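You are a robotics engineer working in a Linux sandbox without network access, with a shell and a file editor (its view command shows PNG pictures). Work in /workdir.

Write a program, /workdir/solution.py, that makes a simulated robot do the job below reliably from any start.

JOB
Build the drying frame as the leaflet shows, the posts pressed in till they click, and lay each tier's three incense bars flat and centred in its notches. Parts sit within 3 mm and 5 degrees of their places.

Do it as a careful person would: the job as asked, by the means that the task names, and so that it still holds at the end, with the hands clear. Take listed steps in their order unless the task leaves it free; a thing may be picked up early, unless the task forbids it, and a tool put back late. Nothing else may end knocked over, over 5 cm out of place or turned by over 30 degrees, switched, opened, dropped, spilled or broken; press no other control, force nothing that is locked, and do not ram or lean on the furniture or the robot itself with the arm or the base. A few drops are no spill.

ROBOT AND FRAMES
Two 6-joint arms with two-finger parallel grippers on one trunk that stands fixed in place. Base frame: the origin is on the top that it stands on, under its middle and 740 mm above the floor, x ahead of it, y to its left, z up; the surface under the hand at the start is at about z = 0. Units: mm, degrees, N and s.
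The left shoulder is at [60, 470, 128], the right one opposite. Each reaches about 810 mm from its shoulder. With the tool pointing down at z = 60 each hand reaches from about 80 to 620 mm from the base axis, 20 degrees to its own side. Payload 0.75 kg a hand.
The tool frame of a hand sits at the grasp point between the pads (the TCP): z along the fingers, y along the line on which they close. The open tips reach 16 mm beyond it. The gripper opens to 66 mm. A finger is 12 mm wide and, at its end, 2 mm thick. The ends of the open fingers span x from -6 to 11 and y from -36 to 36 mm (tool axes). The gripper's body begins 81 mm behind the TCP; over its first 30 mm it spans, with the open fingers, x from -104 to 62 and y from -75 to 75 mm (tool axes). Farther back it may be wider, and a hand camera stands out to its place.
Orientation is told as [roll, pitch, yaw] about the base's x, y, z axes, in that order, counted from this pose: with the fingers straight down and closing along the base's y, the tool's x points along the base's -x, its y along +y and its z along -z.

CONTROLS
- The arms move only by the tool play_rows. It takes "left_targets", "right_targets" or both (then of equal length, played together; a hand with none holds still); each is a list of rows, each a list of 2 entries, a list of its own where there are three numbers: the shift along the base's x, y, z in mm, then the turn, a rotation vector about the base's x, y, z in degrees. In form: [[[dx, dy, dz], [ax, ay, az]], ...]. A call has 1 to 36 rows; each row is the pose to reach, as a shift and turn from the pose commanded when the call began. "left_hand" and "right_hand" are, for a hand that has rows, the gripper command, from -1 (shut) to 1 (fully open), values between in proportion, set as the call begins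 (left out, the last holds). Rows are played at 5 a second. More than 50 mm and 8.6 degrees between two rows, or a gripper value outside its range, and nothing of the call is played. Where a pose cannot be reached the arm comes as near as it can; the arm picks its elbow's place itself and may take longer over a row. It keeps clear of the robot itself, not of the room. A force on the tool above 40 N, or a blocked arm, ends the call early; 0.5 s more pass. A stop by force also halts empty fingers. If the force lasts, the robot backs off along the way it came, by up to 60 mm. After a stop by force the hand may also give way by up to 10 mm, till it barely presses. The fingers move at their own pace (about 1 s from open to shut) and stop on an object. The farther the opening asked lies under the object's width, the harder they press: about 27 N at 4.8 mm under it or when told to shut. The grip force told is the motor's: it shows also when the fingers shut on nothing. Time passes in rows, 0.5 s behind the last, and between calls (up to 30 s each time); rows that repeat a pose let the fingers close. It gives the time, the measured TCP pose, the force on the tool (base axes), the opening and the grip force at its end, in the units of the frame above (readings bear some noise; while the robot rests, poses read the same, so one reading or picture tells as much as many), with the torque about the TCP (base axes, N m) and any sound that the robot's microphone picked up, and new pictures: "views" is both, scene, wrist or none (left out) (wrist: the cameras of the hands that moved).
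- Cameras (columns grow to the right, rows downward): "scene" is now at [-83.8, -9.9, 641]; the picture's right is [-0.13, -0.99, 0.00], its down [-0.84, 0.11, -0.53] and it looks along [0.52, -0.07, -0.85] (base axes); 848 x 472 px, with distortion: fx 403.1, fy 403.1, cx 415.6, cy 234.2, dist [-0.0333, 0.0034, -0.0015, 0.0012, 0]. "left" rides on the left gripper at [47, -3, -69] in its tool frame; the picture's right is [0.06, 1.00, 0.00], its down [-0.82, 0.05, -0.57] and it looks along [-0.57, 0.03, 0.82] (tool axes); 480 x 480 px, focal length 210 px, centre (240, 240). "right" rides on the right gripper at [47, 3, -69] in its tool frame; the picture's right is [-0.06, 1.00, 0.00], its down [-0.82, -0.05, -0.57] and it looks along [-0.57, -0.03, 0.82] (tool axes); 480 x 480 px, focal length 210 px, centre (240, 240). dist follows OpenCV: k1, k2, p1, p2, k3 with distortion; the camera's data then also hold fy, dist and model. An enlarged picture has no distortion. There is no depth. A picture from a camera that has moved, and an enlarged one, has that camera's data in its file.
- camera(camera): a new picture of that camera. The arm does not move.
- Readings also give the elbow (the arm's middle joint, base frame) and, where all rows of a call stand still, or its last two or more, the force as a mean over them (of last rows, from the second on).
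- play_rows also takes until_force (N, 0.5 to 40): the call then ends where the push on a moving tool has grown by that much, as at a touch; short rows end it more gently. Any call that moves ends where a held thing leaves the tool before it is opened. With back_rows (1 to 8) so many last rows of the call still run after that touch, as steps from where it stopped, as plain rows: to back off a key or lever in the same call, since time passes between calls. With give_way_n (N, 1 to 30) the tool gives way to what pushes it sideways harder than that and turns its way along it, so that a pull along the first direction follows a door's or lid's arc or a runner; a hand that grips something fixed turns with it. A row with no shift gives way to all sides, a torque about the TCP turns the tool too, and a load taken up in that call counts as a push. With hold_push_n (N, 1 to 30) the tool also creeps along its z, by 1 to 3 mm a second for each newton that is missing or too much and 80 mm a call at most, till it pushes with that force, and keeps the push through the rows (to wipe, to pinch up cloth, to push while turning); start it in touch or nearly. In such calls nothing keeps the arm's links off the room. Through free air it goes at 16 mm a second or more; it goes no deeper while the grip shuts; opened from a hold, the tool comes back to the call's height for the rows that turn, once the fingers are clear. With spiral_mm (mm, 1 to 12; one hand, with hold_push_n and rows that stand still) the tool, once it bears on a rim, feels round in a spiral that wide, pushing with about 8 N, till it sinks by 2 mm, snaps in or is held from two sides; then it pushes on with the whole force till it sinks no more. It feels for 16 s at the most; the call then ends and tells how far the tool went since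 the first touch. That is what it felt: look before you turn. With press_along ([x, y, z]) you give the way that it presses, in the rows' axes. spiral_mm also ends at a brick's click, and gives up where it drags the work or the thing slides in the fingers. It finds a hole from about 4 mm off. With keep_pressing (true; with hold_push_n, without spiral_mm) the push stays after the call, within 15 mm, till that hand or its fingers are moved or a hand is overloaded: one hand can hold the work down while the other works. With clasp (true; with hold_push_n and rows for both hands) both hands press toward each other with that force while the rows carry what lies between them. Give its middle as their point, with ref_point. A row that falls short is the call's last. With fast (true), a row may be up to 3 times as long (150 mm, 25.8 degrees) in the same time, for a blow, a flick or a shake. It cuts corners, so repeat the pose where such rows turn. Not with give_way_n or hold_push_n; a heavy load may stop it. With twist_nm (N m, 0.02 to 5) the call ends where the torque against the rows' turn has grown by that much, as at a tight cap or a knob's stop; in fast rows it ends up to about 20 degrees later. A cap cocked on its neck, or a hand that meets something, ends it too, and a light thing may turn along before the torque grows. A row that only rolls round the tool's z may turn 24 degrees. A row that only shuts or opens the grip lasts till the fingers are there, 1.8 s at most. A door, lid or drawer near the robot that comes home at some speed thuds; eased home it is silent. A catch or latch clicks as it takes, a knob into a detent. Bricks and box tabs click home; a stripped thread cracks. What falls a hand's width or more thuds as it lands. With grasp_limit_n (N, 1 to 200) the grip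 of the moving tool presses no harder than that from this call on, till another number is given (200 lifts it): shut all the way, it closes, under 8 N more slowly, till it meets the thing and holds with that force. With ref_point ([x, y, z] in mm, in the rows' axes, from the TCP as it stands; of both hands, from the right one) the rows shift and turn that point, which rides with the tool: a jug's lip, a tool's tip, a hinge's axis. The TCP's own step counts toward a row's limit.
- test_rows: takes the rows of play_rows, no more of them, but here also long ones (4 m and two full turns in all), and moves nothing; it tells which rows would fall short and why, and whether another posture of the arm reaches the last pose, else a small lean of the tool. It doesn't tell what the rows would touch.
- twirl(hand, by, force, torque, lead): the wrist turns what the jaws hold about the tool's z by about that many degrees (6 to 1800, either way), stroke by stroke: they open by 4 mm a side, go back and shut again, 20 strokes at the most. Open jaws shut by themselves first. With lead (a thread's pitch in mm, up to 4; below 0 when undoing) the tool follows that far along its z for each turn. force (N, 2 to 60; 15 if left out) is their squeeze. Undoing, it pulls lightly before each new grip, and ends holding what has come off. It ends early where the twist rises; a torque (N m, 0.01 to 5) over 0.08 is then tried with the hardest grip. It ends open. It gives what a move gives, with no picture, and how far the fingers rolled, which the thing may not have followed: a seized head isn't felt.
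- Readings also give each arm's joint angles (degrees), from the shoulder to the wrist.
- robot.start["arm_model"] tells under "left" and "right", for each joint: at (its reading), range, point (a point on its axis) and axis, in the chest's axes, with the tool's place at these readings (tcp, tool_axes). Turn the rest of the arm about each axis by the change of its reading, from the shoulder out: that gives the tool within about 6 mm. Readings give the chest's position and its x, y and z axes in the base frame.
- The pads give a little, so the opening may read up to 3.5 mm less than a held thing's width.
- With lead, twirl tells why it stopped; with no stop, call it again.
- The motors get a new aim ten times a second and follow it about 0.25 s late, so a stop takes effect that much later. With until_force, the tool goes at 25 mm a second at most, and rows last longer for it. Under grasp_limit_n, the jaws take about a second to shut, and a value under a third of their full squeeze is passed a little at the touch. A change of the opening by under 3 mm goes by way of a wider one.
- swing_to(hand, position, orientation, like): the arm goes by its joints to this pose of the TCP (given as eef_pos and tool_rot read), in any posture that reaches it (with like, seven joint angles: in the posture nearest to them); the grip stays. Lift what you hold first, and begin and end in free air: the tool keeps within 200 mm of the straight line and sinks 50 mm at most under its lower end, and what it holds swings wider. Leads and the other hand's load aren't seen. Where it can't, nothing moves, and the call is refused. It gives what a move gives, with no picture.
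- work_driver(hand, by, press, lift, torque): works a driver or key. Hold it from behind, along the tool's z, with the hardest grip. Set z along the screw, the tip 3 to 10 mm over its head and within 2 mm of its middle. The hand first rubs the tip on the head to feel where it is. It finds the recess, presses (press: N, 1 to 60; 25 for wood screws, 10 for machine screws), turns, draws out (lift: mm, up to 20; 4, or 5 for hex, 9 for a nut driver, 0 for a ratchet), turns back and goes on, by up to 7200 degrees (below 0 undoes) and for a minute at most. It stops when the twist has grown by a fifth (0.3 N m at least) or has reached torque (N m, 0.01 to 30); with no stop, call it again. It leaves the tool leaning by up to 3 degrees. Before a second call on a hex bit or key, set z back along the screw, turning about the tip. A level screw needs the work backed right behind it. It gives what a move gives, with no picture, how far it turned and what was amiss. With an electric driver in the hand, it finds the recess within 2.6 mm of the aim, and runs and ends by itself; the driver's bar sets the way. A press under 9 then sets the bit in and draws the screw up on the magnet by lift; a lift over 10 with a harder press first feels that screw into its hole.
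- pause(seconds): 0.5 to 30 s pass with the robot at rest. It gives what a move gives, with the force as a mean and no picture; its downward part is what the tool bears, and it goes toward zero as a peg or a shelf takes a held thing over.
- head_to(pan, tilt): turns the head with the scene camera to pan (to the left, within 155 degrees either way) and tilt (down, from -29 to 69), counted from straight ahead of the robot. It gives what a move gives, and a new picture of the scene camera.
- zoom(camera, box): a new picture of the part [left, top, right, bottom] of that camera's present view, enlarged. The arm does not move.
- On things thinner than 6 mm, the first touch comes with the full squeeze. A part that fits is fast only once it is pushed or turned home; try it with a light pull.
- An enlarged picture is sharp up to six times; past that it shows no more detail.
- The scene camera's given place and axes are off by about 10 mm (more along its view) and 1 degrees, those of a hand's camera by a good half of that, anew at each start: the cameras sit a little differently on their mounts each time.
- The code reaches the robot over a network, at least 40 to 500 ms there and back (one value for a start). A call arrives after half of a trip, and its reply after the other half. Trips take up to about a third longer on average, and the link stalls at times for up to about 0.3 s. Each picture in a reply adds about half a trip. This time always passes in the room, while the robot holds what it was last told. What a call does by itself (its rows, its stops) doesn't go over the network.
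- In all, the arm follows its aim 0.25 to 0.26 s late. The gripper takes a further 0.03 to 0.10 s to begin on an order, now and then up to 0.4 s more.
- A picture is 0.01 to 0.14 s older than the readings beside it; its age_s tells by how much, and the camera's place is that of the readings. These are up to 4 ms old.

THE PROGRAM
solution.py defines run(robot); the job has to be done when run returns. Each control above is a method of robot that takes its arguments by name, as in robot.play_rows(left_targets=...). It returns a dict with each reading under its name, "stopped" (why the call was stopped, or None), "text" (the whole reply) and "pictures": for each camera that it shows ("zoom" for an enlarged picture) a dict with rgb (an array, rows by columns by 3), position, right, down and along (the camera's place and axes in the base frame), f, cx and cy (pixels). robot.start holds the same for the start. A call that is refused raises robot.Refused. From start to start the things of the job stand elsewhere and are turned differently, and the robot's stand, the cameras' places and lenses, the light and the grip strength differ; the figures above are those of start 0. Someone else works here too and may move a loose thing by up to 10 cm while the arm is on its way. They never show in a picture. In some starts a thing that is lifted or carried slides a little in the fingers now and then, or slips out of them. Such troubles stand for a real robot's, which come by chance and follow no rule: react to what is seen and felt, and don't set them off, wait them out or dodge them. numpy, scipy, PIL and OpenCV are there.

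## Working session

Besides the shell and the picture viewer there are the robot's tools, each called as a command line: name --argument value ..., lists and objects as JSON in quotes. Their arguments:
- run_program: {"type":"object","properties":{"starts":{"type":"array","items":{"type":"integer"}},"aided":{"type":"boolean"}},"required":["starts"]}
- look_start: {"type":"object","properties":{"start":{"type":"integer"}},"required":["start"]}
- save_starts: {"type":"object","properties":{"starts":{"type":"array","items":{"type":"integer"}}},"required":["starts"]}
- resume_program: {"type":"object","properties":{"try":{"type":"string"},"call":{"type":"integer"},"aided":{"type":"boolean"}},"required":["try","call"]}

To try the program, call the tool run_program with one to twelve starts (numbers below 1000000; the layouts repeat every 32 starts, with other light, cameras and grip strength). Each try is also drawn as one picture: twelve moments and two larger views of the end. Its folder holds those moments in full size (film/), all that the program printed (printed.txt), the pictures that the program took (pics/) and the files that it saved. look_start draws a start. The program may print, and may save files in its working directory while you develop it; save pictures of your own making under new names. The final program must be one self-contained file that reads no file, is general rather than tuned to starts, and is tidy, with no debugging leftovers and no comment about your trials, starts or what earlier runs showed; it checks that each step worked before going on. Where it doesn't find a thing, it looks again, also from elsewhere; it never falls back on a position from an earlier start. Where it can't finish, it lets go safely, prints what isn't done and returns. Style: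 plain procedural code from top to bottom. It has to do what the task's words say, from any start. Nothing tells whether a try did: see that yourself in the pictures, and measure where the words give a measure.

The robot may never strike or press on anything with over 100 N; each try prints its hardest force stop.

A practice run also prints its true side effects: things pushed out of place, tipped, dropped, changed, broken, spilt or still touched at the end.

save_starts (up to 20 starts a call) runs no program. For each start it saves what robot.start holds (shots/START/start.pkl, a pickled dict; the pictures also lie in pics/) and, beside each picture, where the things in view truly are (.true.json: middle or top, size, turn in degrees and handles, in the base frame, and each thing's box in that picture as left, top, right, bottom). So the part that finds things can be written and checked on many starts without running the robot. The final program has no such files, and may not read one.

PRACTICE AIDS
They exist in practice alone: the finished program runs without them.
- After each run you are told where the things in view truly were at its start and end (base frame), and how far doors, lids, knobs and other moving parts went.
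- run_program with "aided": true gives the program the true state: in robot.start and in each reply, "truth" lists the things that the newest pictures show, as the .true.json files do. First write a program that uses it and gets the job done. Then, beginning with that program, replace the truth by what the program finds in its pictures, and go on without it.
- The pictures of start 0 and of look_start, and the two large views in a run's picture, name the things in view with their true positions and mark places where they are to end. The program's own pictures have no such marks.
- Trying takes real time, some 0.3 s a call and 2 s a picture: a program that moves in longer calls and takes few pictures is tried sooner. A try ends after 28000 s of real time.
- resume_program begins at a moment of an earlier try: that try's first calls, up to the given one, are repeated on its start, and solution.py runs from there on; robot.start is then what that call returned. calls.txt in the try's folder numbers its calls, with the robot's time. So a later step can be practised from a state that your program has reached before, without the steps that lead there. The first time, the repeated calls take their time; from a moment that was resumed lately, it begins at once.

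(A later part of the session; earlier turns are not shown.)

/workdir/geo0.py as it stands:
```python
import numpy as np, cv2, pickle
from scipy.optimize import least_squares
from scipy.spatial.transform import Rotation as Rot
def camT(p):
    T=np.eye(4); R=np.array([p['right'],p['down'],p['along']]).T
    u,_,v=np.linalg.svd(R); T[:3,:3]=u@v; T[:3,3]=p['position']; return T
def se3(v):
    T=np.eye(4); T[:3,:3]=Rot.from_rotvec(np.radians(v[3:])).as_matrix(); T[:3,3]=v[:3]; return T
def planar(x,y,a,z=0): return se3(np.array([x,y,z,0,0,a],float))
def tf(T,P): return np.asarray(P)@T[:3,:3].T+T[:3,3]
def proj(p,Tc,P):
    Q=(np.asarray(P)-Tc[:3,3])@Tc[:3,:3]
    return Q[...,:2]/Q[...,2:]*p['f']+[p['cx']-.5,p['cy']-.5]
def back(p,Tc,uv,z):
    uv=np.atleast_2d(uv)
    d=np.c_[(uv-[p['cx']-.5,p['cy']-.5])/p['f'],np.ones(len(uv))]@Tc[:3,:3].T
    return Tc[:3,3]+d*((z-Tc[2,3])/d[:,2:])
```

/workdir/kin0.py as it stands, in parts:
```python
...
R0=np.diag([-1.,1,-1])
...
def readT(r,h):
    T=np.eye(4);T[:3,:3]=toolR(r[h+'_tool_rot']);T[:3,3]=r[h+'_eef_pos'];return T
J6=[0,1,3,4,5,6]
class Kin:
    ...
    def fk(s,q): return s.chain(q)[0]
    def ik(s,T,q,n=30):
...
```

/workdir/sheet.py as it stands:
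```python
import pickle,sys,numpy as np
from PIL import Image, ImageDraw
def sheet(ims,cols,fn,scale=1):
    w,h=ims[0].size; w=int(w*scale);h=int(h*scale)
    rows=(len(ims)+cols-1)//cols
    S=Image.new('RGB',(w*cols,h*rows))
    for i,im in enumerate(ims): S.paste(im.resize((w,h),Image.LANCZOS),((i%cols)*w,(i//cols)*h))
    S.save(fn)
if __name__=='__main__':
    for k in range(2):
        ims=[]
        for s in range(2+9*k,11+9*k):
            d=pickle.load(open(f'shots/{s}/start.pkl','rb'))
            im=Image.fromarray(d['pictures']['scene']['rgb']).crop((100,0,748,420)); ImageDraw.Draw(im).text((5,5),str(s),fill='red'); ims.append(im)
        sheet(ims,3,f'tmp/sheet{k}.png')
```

```bash
cd /workdir; cat > explib.py <<'E'
def leanR(az,lean,flip):
    """tool leaning toward azimuth az; closing axis horizontal"""
    return Rot.from_euler('z',az,degrees=True).as_matrix()@Rot.from_euler('y',-lean,degrees=True).as_matrix()@Rot.from_euler('z',180*flip,degrees=True).as_matrix()@R0
def mk(p,R):
    T=np.eye(4);T[:3,:3]=R;T[:3,3]=p;return T
class Arm:
    def __init__(s,robot):
        s.r=robot; s.last=robot.start; s.log=[]
        s.K={h:Kin(robot.start,h) for h in('left','right')}
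        s.cmd={h:readT(robot.start,h) for h in s.K}
        s.qc={h:s.K[h].at.copy() for h in s.K}
    def rows(s,h,Ts,**kw):
        for i in range(0,len(Ts),36):
            C=s.cmd[h]; part=Ts[i:i+36]
            rows=[[list(map(float,T[:3,3]-C[:3,3])),list(map(float,Rot.from_matrix(T[:3,:3]@C[:3,:3].T).as_rotvec(degrees=True)))] for T in part]
            s.last=s.r.play_rows(**{h+'_targets':rows},**kw); s.cmd[h]=part[-1]
        for T in Ts: s.qc[h]=s.K[h].ik(T,s.qc[h])[0]
        if s.last['stopped']: print('STOP',s.last['stopped'])
        return s.last
    def seed(s,h,T):
        K=s.K[h]; best=None
        sh=K.pt[1]; w=T[:3,3]-200*T[:3,2]-sh; a=np.degrees(np.arctan2(w[1],w[0]))*K.ax[0][2]
        for q6 in (-120,0,120):
            q,e=K.ik(T,[a,20,70,0,70,q6],60); q[5]=(q[5]+180)%360-180
            c=e+100*np.any((q<K.rng[:,0])|(q>K.rng[:,1]))+abs(q[3])/1000
            if best is None or c<best[0]: best=(c,q)
        return best
    def movej(s,h,T,hold=1,**kw):
        K=s.K[h]; c,q=s.seed(h,T)
        if c>1: print('unreach',c,q); return None
        q0=s.qc[h]; n=1
        while True:
            Ts=[K.fk(q0+(q-q0)*i/n) for i in range(n+1)]
            if all(np.linalg.norm(a[:3,3]-b[:3,3])<40 and Rot.from_matrix(a[:3,:3]@b[:3,:3].T).magnitude()<np.radians(8) for a,b in zip(Ts,Ts[1:])):break
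            n+=1
        return s.rows(h,Ts[1:]+[T]*hold,**kw)
    def line(s,h,T,step=35,hold=0,**kw):
        C=s.cmd[h]; d=T[:3,3]-C[:3,3]; w=Rot.from_matrix(T[:3,:3]@C[:3,:3].T).as_rotvec()
        n=int(max(1,np.ceil(np.linalg.norm(d)/step),np.ceil(np.degrees(np.linalg.norm(w))/8)))
        return s.rows(h,[mk(C[:3,3]+d*i/n,Rot.from_rotvec(w*i/n).as_matrix()@C[:3,:3]) for i in range(1,n+1)]+[T]*hold,**kw)
    def rel(s,h,d,**kw): return s.line(h,mk(s.cmd[h][:3,3]+d,s.cmd[h][:3,:3]),**kw)
    def keep(s,tag,r=None):
        r=r or s.last
        s.log.append((tag,dict(r),{k:v for k,v in s.last.items() if k!='pictures'},{h:s.cmd[h].copy() for h in s.K},{h:s.qc[h].copy() for h in s.K})); return r
    def show(s,h,tag=''):
        T=readT(s.last,h);C=s.cmd[h]
        q=s.K[h].ik(T,np.array(s.last[h+'_joint angles'])[J6])[0]
        with np.printoptions(precision=2,suppress=True,linewidth=200):
            print(tag,s.last['time_s'],C[:3,3],'err',T[:3,3]-C[:3,3],'q',q,'dq',q-s.qc[h],s.last[h+'_force'])
    def save(s): pickle.dump(s.log,open('log.pkl','wb'))
E
cat > body.py <<'E'
def run(robot):
    a=Arm(robot); a.keep('start',robot.start)
    a.movej('left',mk([250,380,280],leanR(0,0,0)))
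    h='right'
    a.movej(h,mk([400,-120,200],leanR(0,25,1)));a.show(h)
    a.line(h,mk([420,-90,120],leanR(0,25,1)),views='both');a.show(h);a.keep('p')
    for i in range(4):
        a.last=robot.pause(seconds=0.5*(i+1)); a.show(h,'pause')
    for ax in range(3):
        for sg,n in ((1,6),(-1,10),(1,4)):
            for i in range(n):
                a.rel(h,np.eye(3)[ax]*sg*1.0); a.show(h,'xyz'[ax]); a.keep('h')
    a.save()
E
mkexp(){ (cat geo0.py; grep -v '^from geo0' kin0.py; cat explib.py body.py) > solution.py; }; mkexp; declare -f mkexp > mk.sh; echo mkexp >> mk.sh
```

```text
(no output)
```

run_program --starts '[0]'

```text
start 0: the program ran to its end; ended at 70 s after 67 calls; force stops 0; side effects: none; picture: runs/005_start0/film.png
truly, at the start (base frame, mm): drying frame base middle [423.0, -32.0, 12.0], turned -84.0 degrees; notched rail middle [643.0, 349.0, 14.0], turned 27.0 degrees; notched rail middle [448.0, -185.0, 14.0], turned 9.0 degrees; fresh pine bar middle [224.0, 165.0, 6.0], turned -75.0 degrees; fresh pine bar middle [154.0, 282.0, 6.0], turned -93.0 degrees; fresh pine bar middle [289.0, 158.0, 6.0], turned -100.0 degrees; notched rail middle [401.0, 122.0, 14.0], turned -10.0 degrees; notched rail middle [391.0, -238.0, 14.0], turned 1.0 degrees; fresh rose bar middle [158.0, -51.0, 6.0], turned -79.0 degrees; fresh rose bar middle [81.0, -190.0, 6.0], turned -23.0 degrees; fresh rose bar middle [242.0, -60.0, 6.0], turned -75.0 degrees; notched rail middle [467.0, 212.0, 14.0], turned -1.0 degrees; notched rail middle [409.0, -308.0, 14.0], turned 0.0 degrees; fresh sandalwood bar middle [550.0, -397.0, 6.0], turned 5.0 degrees; fresh sandalwood bar middle [255.0, -287.0, 6.0], turned -89.0 degrees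; fresh sandalwood bar middle [287.0, -245.0, 6.0], turned -90.0 degrees
truly, at the end (base frame, mm): drying frame base middle [423.0, -32.0, 12.0], turned -84.0 degrees; notched rail middle [643.0, 349.0, 14.0], turned 27.0 degrees; notched rail middle [448.0, -185.0, 14.0], turned 9.0 degrees; fresh pine bar middle [224.0, 165.0, 6.0], turned -75.0 degrees; fresh pine bar middle [154.0, 282.0, 6.0], turned -93.0 degrees; fresh pine bar middle [289.0, 158.0, 6.0], turned -100.0 degrees; notched rail middle [401.0, 122.0, 14.0], turned -10.0 degrees; notched rail middle [391.0, -238.0, 14.0], turned 1.0 degrees; fresh rose bar middle [158.0, -51.0, 6.0], turned -79.0 degrees; fresh rose bar middle [81.0, -190.0, 6.0], turned -23.0 degrees; fresh rose bar middle [242.0, -60.0, 6.0], turned -75.0 degrees; notched rail middle [467.0, 212.0, 14.0], turned -1.0 degrees; notched rail middle [409.0, -308.0, 14.0], turned 0.0 degrees; fresh sandalwood bar middle [550.0, -397.0, 6.0], turned 5.0 degrees; fresh sandalwood bar middle [255.0, -287.0, 6.0], turned -89.0 degrees; fresh sandalwood bar middle [287.0, -245.0, 6.0], turned -90.0 degrees
 -0.8, -1.1]
z 56.4 [420. -90. 125.] err [-2.6 -3.7 -9.5] q [  54.05   26.34   77.35  -21.91   66.68 -118.99] dq [-0.01  1.99 -1.97  0.72  3.77 -1.02] [-0.4, -0.8, -1.0]
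z 57.3 [420. -90. 126.] err [ -2.9  -3.9 -10. ] q [  54.05   26.31   77.27  -21.84   66.88 -119.15] dq [-0.01  2.01 -1.93  0.77  3.81 -1.11] [-0.3, -1.1, -1.6]
z 58.2 [420. -90. 125.] err [-2.9 -3.8 -8.7] q [  54.09   26.3    77.25  -21.95   66.91 -118.97] dq [ 0.04  1.96 -2.07  0.69  3.99 -1.01] [-0.5, 0.1, -1.0]
z 59.1 [420. -90. 124.] err [-2.6 -3.2 -7.4] q [  54.09   26.27   77.25  -21.94   66.7  -118.98] dq [ 0.03  1.88 -2.18  0.73  3.94 -1.09] [-0.4, 0.5, 0.1]
z 60.0 [420. -90. 123.] err [-1.9 -2.2 -6. ] q [  54.05   26.29   77.16  -21.86   66.45 -119.07] dq [-0.    1.85 -2.4   0.85  3.84 -1.25] [1.2, 1.9, -0.6]
z 60.8 [420. -90. 122.] err [-1.9 -2.2 -4.9] q [  54.05   26.29   77.15  -21.85   66.46 -119.08] dq [-0.    1.8  -2.53  0.88  4.01 -1.33] [-0.3, 0.3, 0.1]
z 61.7 [420. -90. 121.] err [-1.5 -1.5 -3.8] q [  54.04   26.3    77.13  -21.84   66.24 -119.09] dq [-0.01  1.76 -2.66  0.93  3.94 -1.41] [1.1, 1.4, 0.2]
z 62.6 [420. -90. 120.] err [-1.4 -1.4 -2.8] q [  54.07   26.29   77.17  -21.95   66.18 -119.01] dq [ 0.02  1.71 -2.74  0.86  4.03 -1.4 ] [0.2, 0.1, -0.4]
z 63.5 [420. -90. 119.] err [-1.2 -1.1 -1.8] q [  54.05   26.31   77.14  -21.89   66.09 -119.05] dq [-0.01  1.67 -2.89  0.95  4.1  -1.53] [-1.0, 1.7, 1.0]
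z 64.4 [420. -90. 118.] err [-1.2 -0.9 -0.8] q [  54.07   26.25   77.26  -21.94   65.91 -118.99] dq [ 0.01  1.56 -2.88  0.93  4.07 -1.53] [0.9, 0.1, 1.1]
z 65.3 [420. -90. 117.] err [-1.  -0.5  0.2] q [  54.04   26.25   77.26  -21.85   65.76 -118.96] dq [-0.02  1.51 -3.    1.06  4.07 -1.58] [1.6, 0.5, 0.3]
z 66.1 [420. -90. 116.] err [-0.8  0.   1.1] q [  54.06   26.27   77.27  -21.9    65.61 -118.91] dq [ 0.01  1.48 -3.1   1.04  4.07 -1.6 ] [0.9, 1.3, 1.4]
z 67.0 [420. -90. 117.] err [-1.1 -0.8 -0.8] q [  54.05   26.3    77.38  -21.93   65.7  -118.86] dq [-0.    1.55 -2.87  0.98  4.01 -1.48] [1.5, 2.0, 0.6]
z 67.9 [420. -90. 118.] err [-1.3 -1.1 -1.9] q [  54.05   26.23   77.51  -21.94   65.64 -118.84] dq [-0.01  1.54 -2.63  0.93  3.8  -1.38] [-0.9, 0.3, 0.1]
z 68.8 [420. -90. 119.] err [-1.9 -1.6 -3.1] q [  54.09   26.23   77.52  -21.96   65.86 -118.79] dq [ 0.03  1.59 -2.51  0.88  3.87 -1.26] [-1.5, -1.6, -0.5]
z 69.6 [420. -90. 120.] err [-2.  -2.2 -4.2] q [  54.08   26.27   77.45  -21.96   66.11 -118.82] dq [ 0.02  1.69 -2.46  0.84  3.96 -1.22] [-0.1, -0.7, -1.1]
```

```bash
cd /workdir; cut -c1-170 runs/005_start0/printed.txt
```

```text
 7.8 [ 400. -120.  200.] err [ 2.8 -0.7 -5.4] q [  53.48   17.43   76.    -20.49   75.62 -122.72] dq [-0.38  2.63 -3.38  0.63  3.98 -0.75] [2.7, 2.5, 1.3]
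 9.2 [420. -90. 120.] err [ 0.6 -2.8  3.7] q [  53.75   25.65   77.01  -21.78   66.27 -119.08] dq [-0.3   1.06 -2.9   1.03  4.12 -1.48] [0.6, -0.7, 0.0]
pause 10.5 [420. -90. 120.] err [ 0.7 -2.4  2.8] q [  53.8    25.73   77.07  -21.91   66.1  -118.92] dq [-0.25  1.15 -2.84  0.9   3.95 -1.32] [0.4, 0.8, 0.2]
pause 12.2 [420. -90. 120.] err [ 0.5 -2.4  2.4] q [  53.81   25.7    77.2   -21.91   65.98 -118.97] dq [-0.24  1.12 -2.71  0.9   3.83 -1.37] [0.3, -0.1, 0.7]
pause 14.3 [420. -90. 120.] err [ 0.5 -2.3  1.8] q [  53.81   25.84   77.08  -21.87   66.1  -118.99] dq [-0.24  1.25 -2.83  0.94  3.96 -1.39] [-0.2, 0.7, 0.9]
pause 17.0 [420. -90. 120.] err [ 0.2 -2.3  1.4] q [  53.84   25.82   77.18  -21.89   66.03 -118.93] dq [-0.21  1.23 -2.73  0.92  3.88 -1.32] [-0.1, 0.0, 0.9]
x 17.8 [421. -90. 120.] err [-0.9 -2.4  1.4] q [  53.84   25.79   77.23  -21.89   66.02 -118.92] dq [-0.11  1.09 -2.5   0.88  3.84 -1.18] [-0.5, -1.6, 0.9]
x 18.7 [422. -90. 120.] err [-1.9 -2.5  1.3] q [  53.85   25.81   77.21  -21.93   66.06 -118.98] dq [-0.01  1.   -2.32  0.81  3.86 -1.12] [-1.1, -2.1, 0.2]
x 19.6 [423. -90. 120.] err [-3.1 -2.6  0.7] q [  53.83   25.83   77.27  -21.84   66.03 -119.01] dq [ 0.07  0.9  -2.08  0.86  3.8  -1.02] [-1.1, -2.1, 0.2]
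x 20.5 [424. -90. 120.] err [-4.  -2.5 -0.3] q [  53.84   26.03   77.13  -21.84   66.17 -119.08] dq [ 0.18  0.98 -2.04  0.82  3.91 -0.96] [-1.9, -3.4, -0.3]
x 21.3 [425. -90. 120.] err [-4.8 -2.4 -1.3] q [  53.84   26.13   77.17  -21.89   66.06 -119.21] dq [ 0.27  0.96 -1.81  0.74  3.77 -0.95] [-3.0, -3.0, -0.5]
x 22.2 [426. -90. 120.] err [-5.  -1.7 -1.4] q [  53.8    26.32   76.88  -21.85   66.1  -119.38] dq [ 0.33  1.03 -1.91  0.74  3.78 -1.  ] [-1.9, -3.7, -0.7]
x 23.1 [425. -90. 120.] err [-3.8 -1.6 -1.4] q [  53.8    26.38   76.77  -21.86   66.18 -119.3 ] dq [ 0.23  1.21 -2.2   0.77  3.88 -1.05] [-1.5, -1.6, 0.5]
x 24.0 [424. -90. 120.] err [-2.7 -1.6 -1.3] q [  53.79   26.39   76.74  -21.85   66.19 -119.32] dq [ 0.12  1.34 -2.42  0.81  3.93 -1.2 ] [-0.5, -0.6, -0.9]
x 24.8 [423. -90. 120.] err [-1.7 -1.6 -1.3] q [  53.79   26.39   76.74  -21.85   66.19 -119.32] dq [ 0.03  1.45 -2.61  0.85  3.96 -1.33] [-0.6, -0.6, 0.1]
x 25.7 [422. -90. 120.] err [-0.7 -1.6 -1.4] q [  53.79   26.39   76.75  -21.85   66.18 -119.32] dq [-0.07  1.57 -2.78  0.88  3.98 -1.45] [0.0, 0.6, 0.5]
x 26.6 [421. -90. 120.] err [ 0.3 -1.6 -1.5] q [  53.77   26.36   76.82  -21.82   66.09 -119.24] dq [-0.19  1.66 -2.91  0.95  3.92 -1.51] [1.8, 2.0, 0.7]
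x 27.5 [420. -90. 120.] err [ 1.2 -1.7 -1.6] q [  53.8    26.4    76.79  -21.88   66.19 -119.19] dq [-0.26  1.81 -3.12  0.93  4.04 -1.59] [0.4, 1.6, 1.0]
x 28.4 [419. -90. 120.] err [ 1.4 -2.8 -3. ] q [  53.81   26.34   77.14  -21.94   66.15 -119.06] dq [-0.34  1.86 -2.96  0.9   4.03 -1.59] [2.1, 2.0, 0.8]
x 29.2 [418. -90. 120.] err [ 2.2 -2.9 -3. ] q [  53.81   26.26   77.25  -21.91   66.05 -118.96] dq [-0.44  1.9  -3.02  0.97  3.96 -1.63] [1.2, 2.3, 0.5]
x 30.1 [417. -90. 120.] err [ 2.1 -3.2 -4.9] q [  53.91   26.3    77.55  -21.97   65.97 -118.84] dq [-0.45  2.05 -2.91  0.94  3.9  -1.63] [1.6, 2.3, 0.2]
x 31.0 [416. -90. 120.] err [ 1.6 -2.1 -5.1] q [  54.1    26.25   77.66  -21.96   65.89 -118.63] dq [-0.35  2.12 -2.98  0.99  3.85 -1.56] [1.7, 2.4, 0.0]
x 31.8 [417. -90. 120.] err [ 0.5 -2.6 -5.7] q [  54.07   26.28   77.71  -21.93   65.94 -118.66] dq [-0.28  2.03 -2.75  0.99  3.88 -1.45] [-0.4, 0.6, -0.3]
x 32.7 [418. -90. 120.] err [-0.6 -2.5 -5.6] q [  54.09   26.28   77.69  -21.93   65.97 -118.65] dq [-0.16  1.92 -2.59  0.95  3.88 -1.31] [0.8, 0.5, -0.3]
x 33.6 [419. -90. 120.] err [-1.6 -2.5 -5.5] q [  54.09   26.28   77.68  -21.93   65.98 -118.66] dq [-0.06  1.8  -2.42  0.92  3.86 -1.18] [-0.3, 0.6, -0.4]
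x 34.4 [420. -90. 120.] err [-2.6 -2.5 -5.4] q [  54.09   26.27   77.67  -21.92   66.   -118.66] dq [ 0.03  1.68 -2.24  0.88  3.85 -1.06] [-0.7, -1.7, -0.8]
y 35.3 [420. -89. 120.] err [-2.5 -3.4 -5.3] q [  54.09   26.29   77.61  -21.92   66.03 -118.68] dq [-0.04  1.55 -2.04  0.89  3.77 -1.11] [-1.3, -1.6, -0.8]
y 36.2 [420. -88. 120.] err [-2.5 -4.2 -4. ] q [  54.14   26.25   77.44  -22.     66.23 -118.57] dq [-0.06  1.35 -1.95  0.8   3.85 -1.02] [-2.3, -3.1, 0.3]
y 37.0 [420. -87. 120.] err [-2.4 -5.1 -3.8] q [  54.11   26.22   77.47  -21.94   66.14 -118.62] dq [-0.16  1.15 -1.67  0.85  3.65 -1.11] [-1.0, -2.3, -1.3]
y 37.9 [420. -86. 120.] err [-1.6 -5.  -1.4] q [  54.13   26.22   77.04  -21.98   66.31 -118.63] dq [-0.21  1.   -1.84  0.81  3.7  -1.15] [-2.0, -3.9, 0.3]
y 38.8 [420. -85. 120.] err [-1.3 -5.6 -1.3] q [  54.14   26.34   76.82  -21.98   66.44 -118.57] dq [-0.27  0.95 -1.8   0.8   3.71 -1.11] [-1.3, -3.4, -0.4]
y 39.7 [420. -84. 120.] err [-0.4 -5.3 -1.1] q [  54.15   26.65   76.28  -21.95   66.66 -118.66] dq [-0.34  1.1  -2.08  0.84  3.81 -1.23] [-2.2, -3.2, -0.6]
y 40.6 [420. -85. 120.] err [-0.3 -4.  -1. ] q [  54.16   26.7    76.17  -21.94   66.72 -118.67] dq [-0.25  1.32 -2.46  0.85  3.98 -1.21] [-0.8, -0.6, 0.1]
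y 41.5 [420. -86. 120.] err [-0.3 -2.8 -1. ] q [  54.18   26.64   76.28  -21.99   66.53 -118.6 ] dq [-0.16  1.42 -2.6   0.8   3.92 -1.12] [-0.3, -0.5, 0.6]
y 42.3 [420. -87. 120.] err [-0.2 -1.5 -1. ] q [  54.17   26.65   76.28  -21.94   66.44 -118.64] dq [-0.1   1.58 -2.86  0.85  3.95 -1.12] [1.2, 1.1, 0.6]
y 43.2 [420. -88. 120.] err [-0.2 -0.8 -1.6] q [  54.16   26.66   76.38  -21.99   66.39 -118.67] dq [-0.04  1.76 -3.02  0.81  4.01 -1.13] [1.3, 0.6, 1.1]
y 44.1 [420. -89. 120.] err [-0.6 -0.2 -3.1] q [  54.13   26.63   76.7   -21.92   66.12 -118.73] dq [ 0.    1.88 -2.95  0.88  3.86 -1.15] [1.7, 2.3, 0.3]
y 45.0 [420. -90. 120.] err [-0.6  0.7 -3.3] q [  54.15   26.68   76.66  -21.98   66.21 -118.68] dq [ 0.09  2.09 -3.25  0.83  4.06 -1.08] [1.2, 1.4, 0.6]
y 45.9 [420. -91. 120.] err [-1.5  0.6 -5.4] q [  54.14   26.56   77.24  -22.     65.88 -118.62] dq [ 0.16  2.13 -2.92  0.82  3.85 -0.99] [2.1, 2.8, 0.0]
y 46.8 [420. -92. 120.] err [-2.1  0.6 -7.1] q [  54.13   26.62   77.43  -21.98   65.96 -118.65] dq [ 0.22  2.35 -2.99  0.83  4.05 -0.99] [2.2, 3.1, 0.3]
y 47.6 [420. -93. 120.] err [-2.8  1.  -7.6] q [  54.12   26.48   77.74  -21.9    65.82 -118.74] dq [ 0.28  2.36 -2.93  0.92  4.02 -1.04] [2.0, 3.2, 0.3]
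y 48.5 [420. -94. 120.] err [-2.7  1.8 -7.5] q [  54.12   26.4    77.87  -21.99   65.68 -118.77] dq [ 0.35  2.44 -3.04  0.83  3.99 -1.04] [2.4, 3.9, -0.1]
y 49.4 [420. -93. 120.] err [-2.7  0.6 -7.5] q [  54.1    26.45   77.76  -21.93   65.86 -118.84] dq [ 0.26  2.34 -2.91  0.89  4.06 -1.14] [1.5, 3.1, 1.5]
y 50.2 [420. -92. 120.] err [-2.7 -0.5 -7.4] q [  54.09   26.43   77.77  -21.93   65.86 -118.85] dq [ 0.18  2.16 -2.64  0.89  3.95 -1.18] [1.2, 2.9, -0.7]
y 51.1 [420. -91. 120.] err [-2.8 -1.9 -7.7] q [  54.1    26.43   77.84  -21.99   65.89 -118.79] dq [ 0.12  2.   -2.32  0.82  3.86 -1.16] [0.1, 0.3, -0.1]
y 52.0 [420. -90. 120.] err [-3.  -3.4 -7.5] q [  54.08   26.43   77.78  -21.95   66.12 -118.76] dq [ 0.03  1.84 -2.13  0.85  3.97 -1.15] [-1.4, -0.4, -0.5]
z 52.9 [420. -90. 121.] err [-2.9 -3.3 -8.2] q [  54.08   26.44   77.7   -21.94   66.18 -118.79] dq [ 0.03  1.9  -2.09  0.83  3.88 -1.11] [-0.3, -0.9, -0.8]
z 53.8 [420. -90. 122.] err [-3.2 -3.8 -8.8] q [  54.1    26.36   77.76  -21.99   66.3  -118.76] dq [ 0.04  1.87 -1.92  0.75  3.84 -1.01] [-0.3, -0.4, -0.8]
z 54.7 [420. -90. 123.] err [-3.3 -4.1 -9.6] q [  54.09   26.29   77.83  -21.99   66.29 -118.77] dq [ 0.03  1.85 -1.73  0.71  3.68 -0.95] [-0.6, -0.7, -2.0]
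z 55.5 [420. -90. 124.] err [-2.6 -3.7 -8.8] q [  54.05   26.35   77.38  -21.92   66.64 -118.96] dq [-0.01  1.96 -2.06  0.75  3.87 -1.07] [-0.8, -0.8, -1.1]
z 56.4 [420. -90. 125.] err [-2.6 -3.7 -9.5] q [  54.05   26.34   77.35  -21.91   66.68 -118.99] dq [-0.01  1.99 -1.97  0.72  3.77 -1.02] [-0.4, -0.8, -1.0]
z 57.3 [420. -90. 126.] err [ -2.9  -3.9 -10. ] q [  54.05   26.31   77.27  -21.84   66.88 -119.15] dq [-0.01  2.01 -1.93  0.77  3.81 -1.11] [-0.3, -1.1, -1.6]
z 58.2 [420. -90. 125.] err [-2.9 -3.8 -8.7] q [  54.09   26.3    77.25  -21.95   66.91 -118.97] dq [ 0.04  1.96 -2.07  0.69  3.99 -1.01] [-0.5, 0.1, -1.0]
z 59.1 [420. -90. 124.] err [-2.6 -3.2 -7.4] q [  54.09   26.27   77.25  -21.94   66.7  -118.98] dq [ 0.03  1.88 -2.18  0.73  3.94 -1.09] [-0.4, 0.5, 0.1]
z 60.0 [420. -90. 123.] err [-1.9 -2.2 -6. ] q [  54.05   26.29   77.16  -21.86   66.45 -119.07] dq [-0.    1.85 -2.4   0.85  3.84 -1.25] [1.2, 1.9, -0.6]
z 60.8 [420. -90. 122.] err [-1.9 -2.2 -4.9] q [  54.05   26.29   77.15  -21.85   66.46 -119.08] dq [-0.    1.8  -2.53  0.88  4.01 -1.33] [-0.3, 0.3, 0.1]
z 61.7 [420. -90. 121.] err [-1.5 -1.5 -3.8] q [  54.04   26.3    77.13  -21.84   66.24 -119.09] dq [-0.01  1.76 -2.66  0.93  3.94 -1.41] [1.1, 1.4, 0.2]
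z 62.6 [420. -90. 120.] err [-1.4 -1.4 -2.8] q [  54.07   26.29   77.17  -21.95   66.18 -119.01] dq [ 0.02  1.71 -2.74  0.86  4.03 -1.4 ] [0.2, 0.1, -0.4]
z 63.5 [420. -90. 119.] err [-1.2 -1.1 -1.8] q [  54.05   26.31   77.14  -21.89   66.09 -119.05] dq [-0.01  1.67 -2.89  0.95  4.1  -1.53] [-1.0, 1.7, 1.0]
z 64.4 [420. -90. 118.] err [-1.2 -0.9 -0.8] q [  54.07   26.25   77.26  -21.94   65.91 -118.99] dq [ 0.01  1.56 -2.88  0.93  4.07 -1.53] [0.9, 0.1, 1.1]
z 65.3 [420. -90. 117.] err [-1.  -0.5  0.2] q [  54.04   26.25   77.26  -21.85   65.76 -118.96] dq [-0.02  1.51 -3.    1.06  4.07 -1.58] [1.6, 0.5, 0.3]
z 66.1 [420. -90. 116.] err [-0.8  0.   1.1] q [  54.06   26.27   77.27  -21.9    65.61 -118.91] dq [ 0.01  1.48 -3.1   1.04  4.07 -1.6 ] [0.9, 1.3, 1.4]
z 67.0 [420. -90. 117.] err [-1.1 -0.8 -0.8] q [  54.05   26.3    77.38  -21.93   65.7  -118.86] dq [-0.    1.55 -2.87  0.98  4.01 -1.48] [1.5, 2.0, 0.6]
z 67.9 [420. -90. 118.] err [-1.3 -1.1 -1.9] q [  54.05   26.23   77.51  -21.94   65.64 -118.84] dq [-0.01  1.54 -2.63  0.93  3.8  -1.38] [-0.9, 0.3, 0.1]
z 68.8 [420. -90. 119.] err [-1.9 -1.6 -3.1] q [  54.09   26.23   77.52  -21.96   65.86 -118.79] dq [ 0.03  1.59 -2.51  0.88  3.87 -1.26] [-1.5, -1.6, -0.5]
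z 69.6 [420. -90. 120.] err [-2.  -2.2 -4.2] q [  54.08   26.27   77.45  -21.96   66.11 -118.82] dq [ 0.02  1.69 -2.46  0.84  3.96 -1.22] [-0.1, -0.7, -1.1]
```

```bash
cd /workdir; sed -i 's/s.cmd={h:readT(robot.start,h) for h in s.K}/s.cmd={h:mk(readT(robot.start,h)[:3,3],R0) for h in s.K}/' explib.py
cat > body.py <<'E'
def run(robot):
    a=Arm(robot); a.keep('start',robot.start)
    tr=robot.start['truth']; b=[t for t in tr if 'base' in t['name']][0]; bc=np.array(b['centre'])
    a.movej('left',mk([230,400,280],leanR(0,0,0)))
    a.movej('right',mk([230,-400,280],leanR(0,0,0)))
    a.keep('scene',robot.zoom(camera='scene',box=[0,0,848,472]))
    p=robot.start['pictures']['scene']; u=proj(p,camT(p),bc)
    a.keep('scene',robot.zoom(camera='scene',box=[int(u[0]-90),int(u[1]-50),int(u[0]+90),int(u[1]+50)]))
    rng=np.random.default_rng(1)
    for h,sg in(('right',-1),('left',1)):
        n=0
        while n<22:
            p=bc+[rng.uniform(-200,0),sg*rng.uniform(-30,260),rng.uniform(170,270)]
            flip=rng.integers(2); lean=rng.uniform(0,45); az=rng.uniform(-130,130)
            T=mk(p,leanR(az,lean,flip))
            Tc=T@np.array([[0,-.82,-.57,47],[1,0,0,0],[0,-.57,.82,-69],[0,0,0,1]])
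            Q=tf(np.linalg.inv(Tc),bc+np.array([[-86,100,12],[86,100,12],[-86,-100,12],[86,-100,12]])); uv=Q[:,:2]/Q[:,2:]*210+240
            if (Q[:,2]<0).any() or uv.min()<0 or uv.max()>480 or uv[:,1].mean()>200: continue
            c,q=a.seed(h,T)
            if c>0.5 or q[2]<15 or abs(q[5])>168 or q[4]>120 or abs(q[3])>80 or q[4]<20: continue
            a.movej(h,T,hold=2,views='wrist',**{h+'_hand':float(rng.choice([1,1,0.3,-0.3,-0.9]))}); a.keep('cal'+h); n+=1
        a.movej(h,mk([230,sg*400,280],leanR(0,0,0)))
    a.save()
E
bash mk.sh
```

```text
(no output)
```

run_program --starts '[0,3,7]' --aided true

```text
start 0: the program ran to its end; ended at 243 s after 59 calls; force stops 0; side effects: none; picture: runs/006_start0/film.png
truly, at the start (base frame, mm): drying frame base middle [423.0, -32.0, 12.0], turned -84.0 degrees; notched rail middle [643.0, 349.0, 14.0], turned 27.0 degrees; notched rail middle [448.0, -185.0, 14.0], turned 9.0 degrees; fresh pine bar middle [224.0, 165.0, 6.0], turned -75.0 degrees; fresh pine bar middle [154.0, 282.0, 6.0], turned -93.0 degrees; fresh pine bar middle [289.0, 158.0, 6.0], turned -100.0 degrees; notched rail middle [401.0, 122.0, 14.0], turned -10.0 degrees; notched rail middle [391.0, -238.0, 14.0], turned 1.0 degrees; fresh rose bar middle [158.0, -51.0, 6.0], turned -79.0 degrees; fresh rose bar middle [81.0, -190.0, 6.0], turned -23.0 degrees; fresh rose bar middle [242.0, -60.0, 6.0], turned -75.0 degrees; notched rail middle [467.0, 212.0, 14.0], turned -1.0 degrees; notched rail middle [409.0, -308.0, 14.0], turned 0.0 degrees; fresh sandalwood bar middle [550.0, -397.0, 6.0], turned 5.0 degrees; fresh sandalwood bar middle [255.0, -287.0, 6.0], turned -89.0 degrees; fresh sandalwood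 bar middle [287.0, -245.0, 6.0], turned -90.0 degrees
truly, at the end (base frame, mm): drying frame base middle [423.0, -32.0, 12.0], turned -84.0 degrees; notched rail middle [643.0, 349.0, 14.0], turned 27.0 degrees; notched rail middle [448.0, -185.0, 14.0], turned 9.0 degrees; fresh pine bar middle [224.0, 165.0, 6.0], turned -75.0 degrees; fresh pine bar middle [154.0, 282.0, 6.0], turned -93.0 degrees; fresh pine bar middle [289.0, 158.0, 6.0], turned -100.0 degrees; notched rail middle [401.0, 122.0, 14.0], turned -10.0 degrees; notched rail middle [391.0, -238.0, 14.0], turned 1.0 degrees; fresh rose bar middle [158.0, -51.0, 6.0], turned -79.0 degrees; fresh rose bar middle [81.0, -190.0, 6.0], turned -23.0 degrees; fresh rose bar middle [242.0, -60.0, 6.0], turned -75.0 degrees; notched rail middle [467.0, 212.0, 14.0], turned -1.0 degrees; notched rail middle [409.0, -308.0, 14.0], turned 0.0 degrees; fresh sandalwood bar middle [550.0, -397.0, 6.0], turned 5.0 degrees; fresh sandalwood bar middle [255.0, -287.0, 6.0], turned -89.0 degrees; fresh sandalwood bar middle [287.0, -245.0, 6.0], turned -90.0 degrees
STOP stopped in row 7 (right hand): the arm was blocked (upper arm on something outside); the commanded pose is now the measured one

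start 3: the program ran to its end; ended at 212 s after 55 calls; force stops 0; side effects: none; picture: runs/006_start3/film.png
truly, at the start (base frame, mm): drying frame base middle [421.0, -38.0, 12.0], turned -98.0 degrees; notched rail middle [387.0, 107.0, 14.0], turned -1.0 degrees; notched rail middle [378.0, -189.0, 14.0], turned -7.0 degrees; fresh pine bar middle [101.0, 216.0, 6.0], turned -59.0 degrees; fresh pine bar middle [401.0, 209.0, 6.0], turned 176.0 degrees; fresh pine bar middle [239.0, 178.0, 6.0], turned -57.0 degrees; notched rail middle [411.0, 148.0, 14.0], turned 0.0 degrees; notched rail middle [410.0, -242.0, 14.0], turned 0.0 degrees; fresh rose bar middle [189.0, 5.0, 6.0], turned -100.0 degrees; fresh rose bar middle [239.0, -56.0, 6.0], turned -90.0 degrees; fresh rose bar middle [299.0, -20.0, 6.0], turned -90.0 degrees; notched rail middle [519.0, 364.0, 14.0], turned 3.0 degrees; notched rail middle [457.0, -284.0, 14.0], turned -2.0 degrees; fresh sandalwood bar middle [187.0, -339.0, 6.0], turned 129.0 degrees; fresh sandalwood bar middle [128.0, -134.0, 6.0], turned 161.0 degrees; fresh sandalwood bar middle [393.0, -377.0, 6.0], turned 158.0 degrees
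truly, at the end (base frame, mm): drying frame base middle [421.0, -38.0, 12.0], turned -98.0 degrees; notched rail middle [387.0, 107.0, 14.0], turned -1.0 degrees; notched rail middle [378.0, -189.0, 14.0], turned -7.0 degrees; fresh pine bar middle [101.0, 216.0, 6.0], turned -59.0 degrees; fresh pine bar middle [401.0, 209.0, 6.0], turned 176.0 degrees; fresh pine bar middle [239.0, 178.0, 6.0], turned -57.0 degrees; notched rail middle [411.0, 148.0, 14.0], turned 0.0 degrees; notched rail middle [410.0, -242.0, 14.0], turned 0.0 degrees; fresh rose bar middle [189.0, 5.0, 6.0], turned -100.0 degrees; fresh rose bar middle [239.0, -56.0, 6.0], turned -90.0 degrees; fresh rose bar middle [299.0, -20.0, 6.0], turned -90.0 degrees; notched rail middle [519.0, 364.0, 14.0], turned 3.0 degrees; notched rail middle [457.0, -284.0, 14.0], turned -2.0 degrees; fresh sandalwood bar middle [187.0, -339.0, 6.0], turned 129.0 degrees; fresh sandalwood bar middle [128.0, -134.0, 6.0], turned 161.0 degrees; fresh sandalwood bar middle [393.0, -377.0, 6.0], turned 158.0 degrees
STOP stopped in row 7 (right hand): the arm was blocked (upper arm on something outside); the commanded pose is now the measured one

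start 7: the program ran to its end; ended at 226 s after 55 calls; force stops 0; side effects: pressed on wallx- with the arm or base; picture: runs/006_start7/film.png
truly, at the start (base frame, mm): drying frame base middle [379.0, -57.0, 12.0], turned -88.0 degrees; notched rail middle [407.0, 415.0, 14.0], turned -63.0 degrees; notched rail middle [360.0, -190.0, 14.0], turned 0.0 degrees; fresh pine bar middle [48.0, 229.0, 6.0], turned 16.0 degrees; fresh pine bar middle [192.0, 212.0, 6.0], turned -90.0 degrees; fresh pine bar middle [245.0, 177.0, 6.0], turned 99.0 degrees; notched rail middle [363.0, 151.0, 14.0], turned 21.0 degrees; notched rail middle [302.0, -331.0, 14.0], turned -91.0 degrees; fresh rose bar middle [103.0, -71.0, 6.0], turned -109.0 degrees; fresh rose bar middle [181.0, -37.0, 6.0], turned -95.0 degrees; fresh rose bar middle [230.0, -71.0, 6.0], turned -85.0 degrees; notched rail middle [269.0, 366.0, 14.0], turned -5.0 degrees; notched rail middle [528.0, -328.0, 14.0], turned -153.0 degrees; fresh sandalwood bar middle [103.0, -267.0, 6.0], turned 51.0 degrees; fresh sandalwood bar middle [195.0, -275.0, 6.0], turned -87.0 degrees; fresh sandalwood bar middle [364.0, -345.0, 6.0], turned 108.0 degrees
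truly, at the end (base frame, mm): drying frame base middle [379.0, -57.0, 12.0], turned -88.0 degrees; notched rail middle [407.0, 415.0, 14.0], turned -63.0 degrees; notched rail middle [360.0, -190.0, 14.0], turned 0.0 degrees; fresh pine bar middle [48.0, 229.0, 6.0], turned 16.0 degrees; fresh pine bar middle [192.0, 212.0, 6.0], turned -90.0 degrees; fresh pine bar middle [245.0, 177.0, 6.0], turned 99.0 degrees; notched rail middle [363.0, 151.0, 14.0], turned 21.0 degrees; notched rail middle [302.0, -331.0, 14.0], turned -91.0 degrees; fresh rose bar middle [103.0, -71.0, 6.0], turned -109.0 degrees; fresh rose bar middle [181.0, -37.0, 6.0], turned -95.0 degrees; fresh rose bar middle [230.0, -71.0, 6.0], turned -85.0 degrees; notched rail middle [269.0, 366.0, 14.0], turned -5.0 degrees; notched rail middle [528.0, -328.0, 14.0], turned -153.0 degrees; fresh sandalwood bar middle [103.0, -267.0, 6.0], turned 51.0 degrees; fresh sandalwood bar middle [195.0, -275.0, 6.0], turned -87.0 degrees; fresh sandalwood bar middle [364.0, -345.0, 6.0], turned 108.0 degrees
STOP stopped in row 6 (right hand): the arm was blocked (upper arm on something outside); the commanded pose is now the measured one
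```

```bash
cd /workdir; ls runs
```

```text
002_start1
003_start0
004_start0
005_start0
006_start0
006_start3
006_start7
```

```bash
cd /workdir; python3 - <<'E'
from kin0 import *
from sheet import *
np.set_printoptions(precision=1,suppress=True,linewidth=150)
for s in (0,3,7):
    L=pickle.load(open(f'runs/006_start{s}/log.pkl','rb'))
    print(L[1][2]['right_elbow'],L[1][2]['right_eef_pos'],L[1][2]['right_joint angles'],L[1][2]['left_elbow'], L[1][1]['text'],{k:v for k,v in L[1][1]['pictures']['zoom'].items() if k in('f','cx','cy')})
# top view of the table for several starts
ims=[]
for s in range(20):
    p=pickle.load(open(f'shots/{s}/start.pkl','rb'))['pictures']['scene']; Tc=camT(p)
    Y,X=np.meshgrid(np.arange(800,-800,-4.),np.arange(950,-250,-4.))
    Q=(np.stack([X,Y,0*X],-1)-Tc[:3,3])@Tc[:3,:3]; n=Q[...,:2]/Q[...,2:]; r2=(n**2).sum(-1,keepdims=True); k=p['dist']
    uv=(n*(1+k[0]*r2+k[1]*r2**2)*p['f']+[p['cx'],p['cy']]).astype(np.float32)
    im=cv2.remap(p['rgb'],uv[...,0],uv[...,1],cv2.INTER_LINEAR)
    for y in (470,-470): cv2.circle(im,((800-y)//4,(950-60)//4),3,(255,0,0),-1)
    cv2.line(im,(350,0),(350,300),(255,255,0),1)
    cv2.putText(im,str(s),(5,15),0,0.5,(255,0,0)); ims.append(Image.fromarray(im))
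sheet(ims,5,'tmp/a.png',0.9)
E
```

```text
[-36.0, -510.7, 415.7] [233.2, -399.3, 288.6] [22.0, -30.6, 0.0, 106.8, 0.2, 104.6, 21.5] [-37.9, 511.5, 414.7] 0.95 times; it has an f, cx and cy of its own {'f': 384.3, 'cx': 417.1, 'cy': 234.3}
[-38.2, -512.5, 414.3] [231.5, -398.8, 287.9] [22.6, -31.3, 0.0, 107.3, 0.0, 104.1, 22.3] [-39.6, 511.8, 415.8] 0.95 times; it has an f, cx and cy of its own {'f': 364.3, 'cx': 417.2, 'cy': 234.2}
[-36.1, -510.1, 415.6] [231.2, -399.4, 286.2] [22.4, -31.1, 0.0, 107.6, 0.0, 104.2, 21.9] [-35.9, 507.9, 418.4] 0.95 times; it has an f, cx and cy of its own {'f': 358.7, 'cx': 417.2, 'cy': 234.1}
```

View /workdir/tmp/a.png

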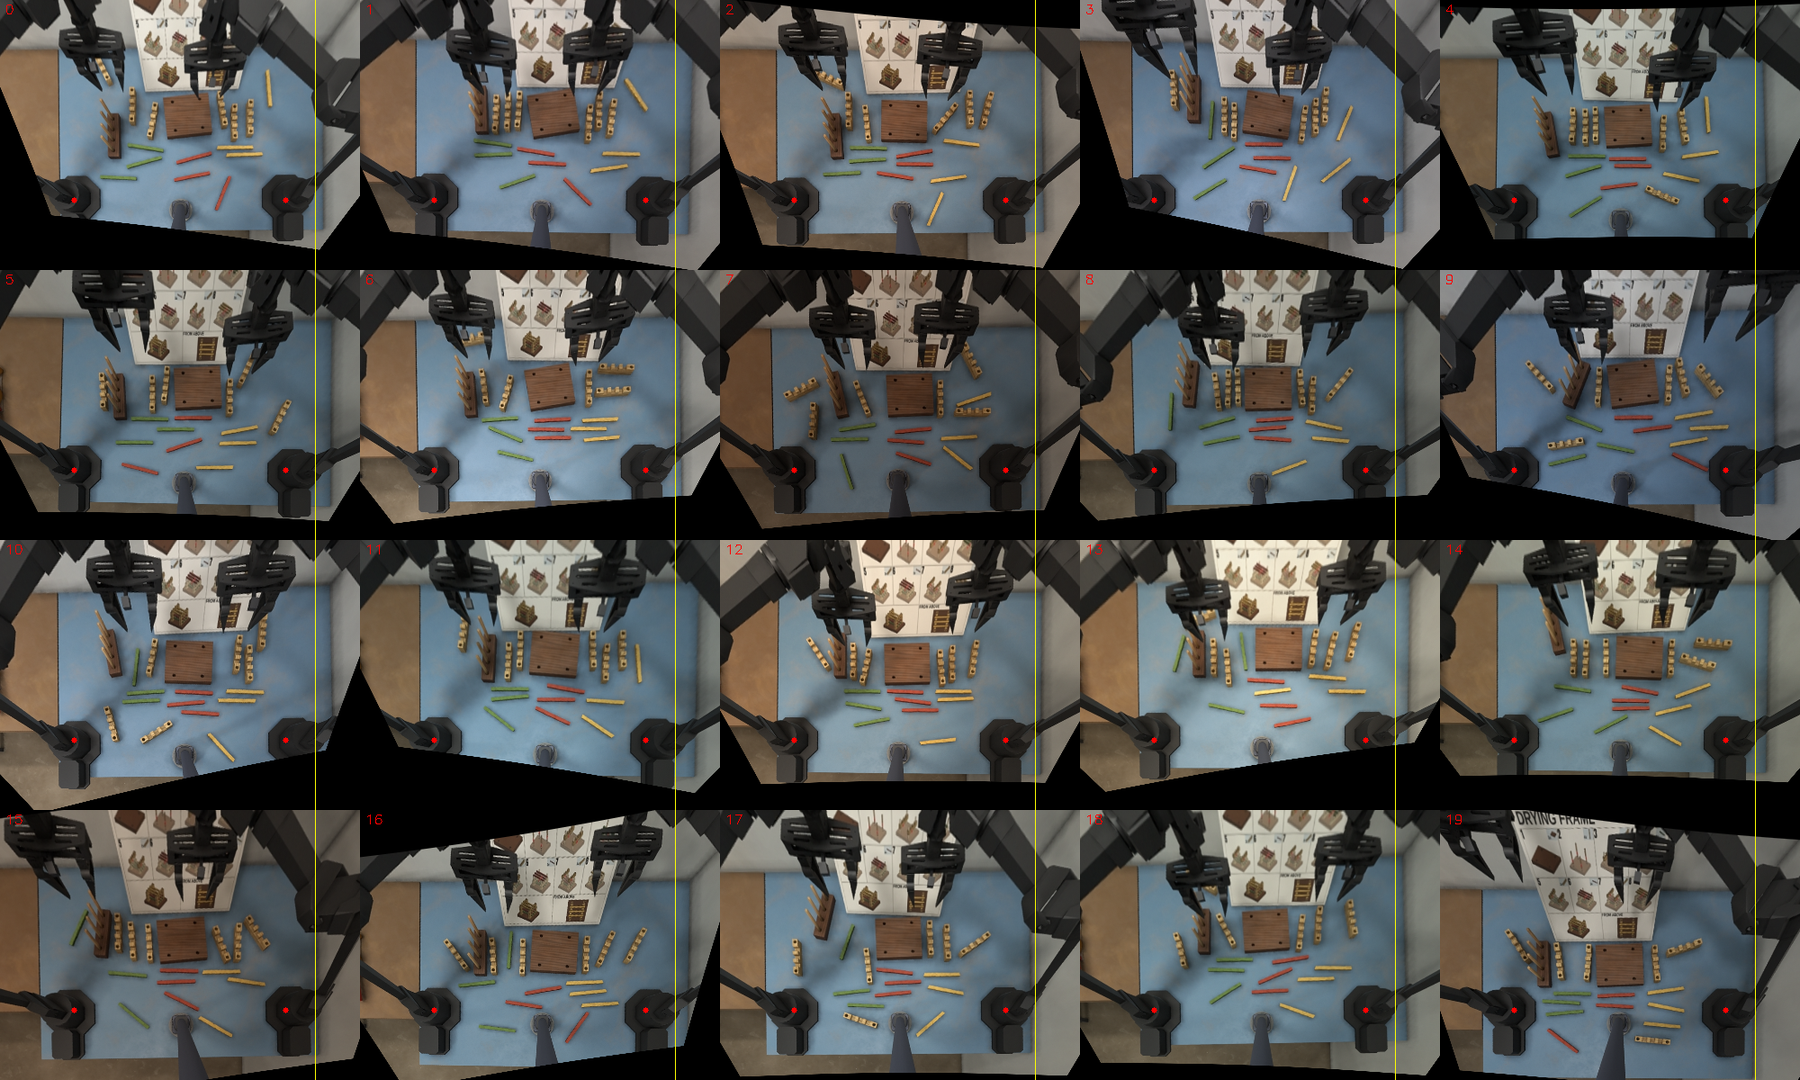

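```bash
cd /workdir; python3 - <<'E'
from kin0 import *
import json
np.set_printoptions(precision=2,suppress=True,linewidth=150)
S=np.full((800,1600,3),255,np.uint8)
col={'drying':(120,0,120),'notched':(0,0,0),'pine':(0,160,0),'rose':(0,0,220),'sandal':(0,190,230)}
for s in range(20):
    st=pickle.load(open(f'shots/{s}/start.pkl','rb'))
    p=st['pictures']['scene']; Tc=camT(p); rgb=p['rgb'].astype(float)
    lg=np.log(rgb+4); ab=np.stack([lg[...,0]-lg[...,1],lg[...,2]-lg[...,1]],-1)
    blue=(ab[...,1]-ab[...,0]>0.25)&(rgb.mean(-1)>40); tb=np.median(ab[blue],0)
    if s%3==0:print(s,tb,np.median(rgb[blue],0),[ (np.median(q[(np.log(q+4)[...,2]-np.log(q+4)[...,0]>0.25)&(q.mean(-1)>40)],0)) for q in (st['pictures'][c]['rgb'].astype(float) for c in('left','right'))])
    def put(v,c):
        for k,w in enumerate((v,v-tb+[-0.25,0.17])): cv2.circle(S,(int(250+800*k+w[0]*400),int(150-w[1]*500)),1,c,-1)
    for v in ab[blue][::3000]: put(v,(255,120,0))
    for t in json.load(open(f'shots/{s}/pics/000_scene.true.json'))['things']:
        c=[v for k,v in col.items() if k in t['name']][0]
        l,u,r,b=t['box']; w=ab[u:b,l:r].reshape(-1,2); m=rgb[u:b,l:r].mean(-1).ravel()
        er=cv2.erode(((ab[...,1]-ab[...,0]<-0.15)&(rgb.mean(-1)>45)).astype(np.uint8),np.ones((3,3)))[u:b,l:r].ravel()>0
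        w=w[er]
        for v in w[::max(1,len(w)//12)]: put(v,c)
for k in (0,800):
    for a in np.arange(-0.5,1.3,0.25): cv2.putText(S,f'{a:.2f}',(int(k+250+a*400),790),0,0.4,(0,0,0)); cv2.line(S,(int(k+250+a*400),0),(int(k+250+a*400),800),(220,220,220))
    for b in np.arange(-1.25,0.3,0.25): cv2.putText(S,f'{b:.2f}',(k,int(150-b*500)),0,0.4,(0,0,0)); cv2.line(S,(k,int(150-b*500)),(k+800,int(150-b*500)),(220,220,220))
cv2.imwrite('tmp/a.png',S)
for s in (0,3,7):
    L=pickle.load(open(f'runs/006_start{s}/log.pkl','rb'))
    print([ (e[2]['right_elbow'],e[2]['right_joint angles'][:2]) for e in L if e[2]['stopped']], min(e[2]['right_elbow'][1] for e in L))
E
```

```text
0 [-0.19  0.12] [111. 136. 153.] [array([133., 162., 184.]), array([ 95., 117., 135.])]
3 [-0.18  0.15] [103. 125. 146.] [array([119., 145., 171.]), array([104., 127., 147.])]
6 [-0.18  0.12] [116. 140. 158.] [array([136., 169., 193.]), array([114., 145., 166.])]
9 [-0.22  0.18] [ 78.  98. 119.] [array([ 95., 117., 139.]), array([ 96., 114., 131.])]
12 [-0.17  0.09] [ 93. 111. 121.] [array([104., 130., 146.]), array([ 89., 110., 124.])]
15 [-0.16  0.1 ] [73. 86. 95.] [array([104., 122., 136.]), array([ 94., 114., 126.])]
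18 [-0.21  0.1 ] [ 98. 123. 136.] [array([103., 129., 147.]), array([ 94., 116., 127.])]
[([6.4, -573.2, 411.8], [62.7, -33.9])] -573.2
[([15.3, -566.1, 413.1], [64.2, -31.8])] -566.1
[([28.5, -577.1, 415.7], [73.7, -32.0])] -577.1
```

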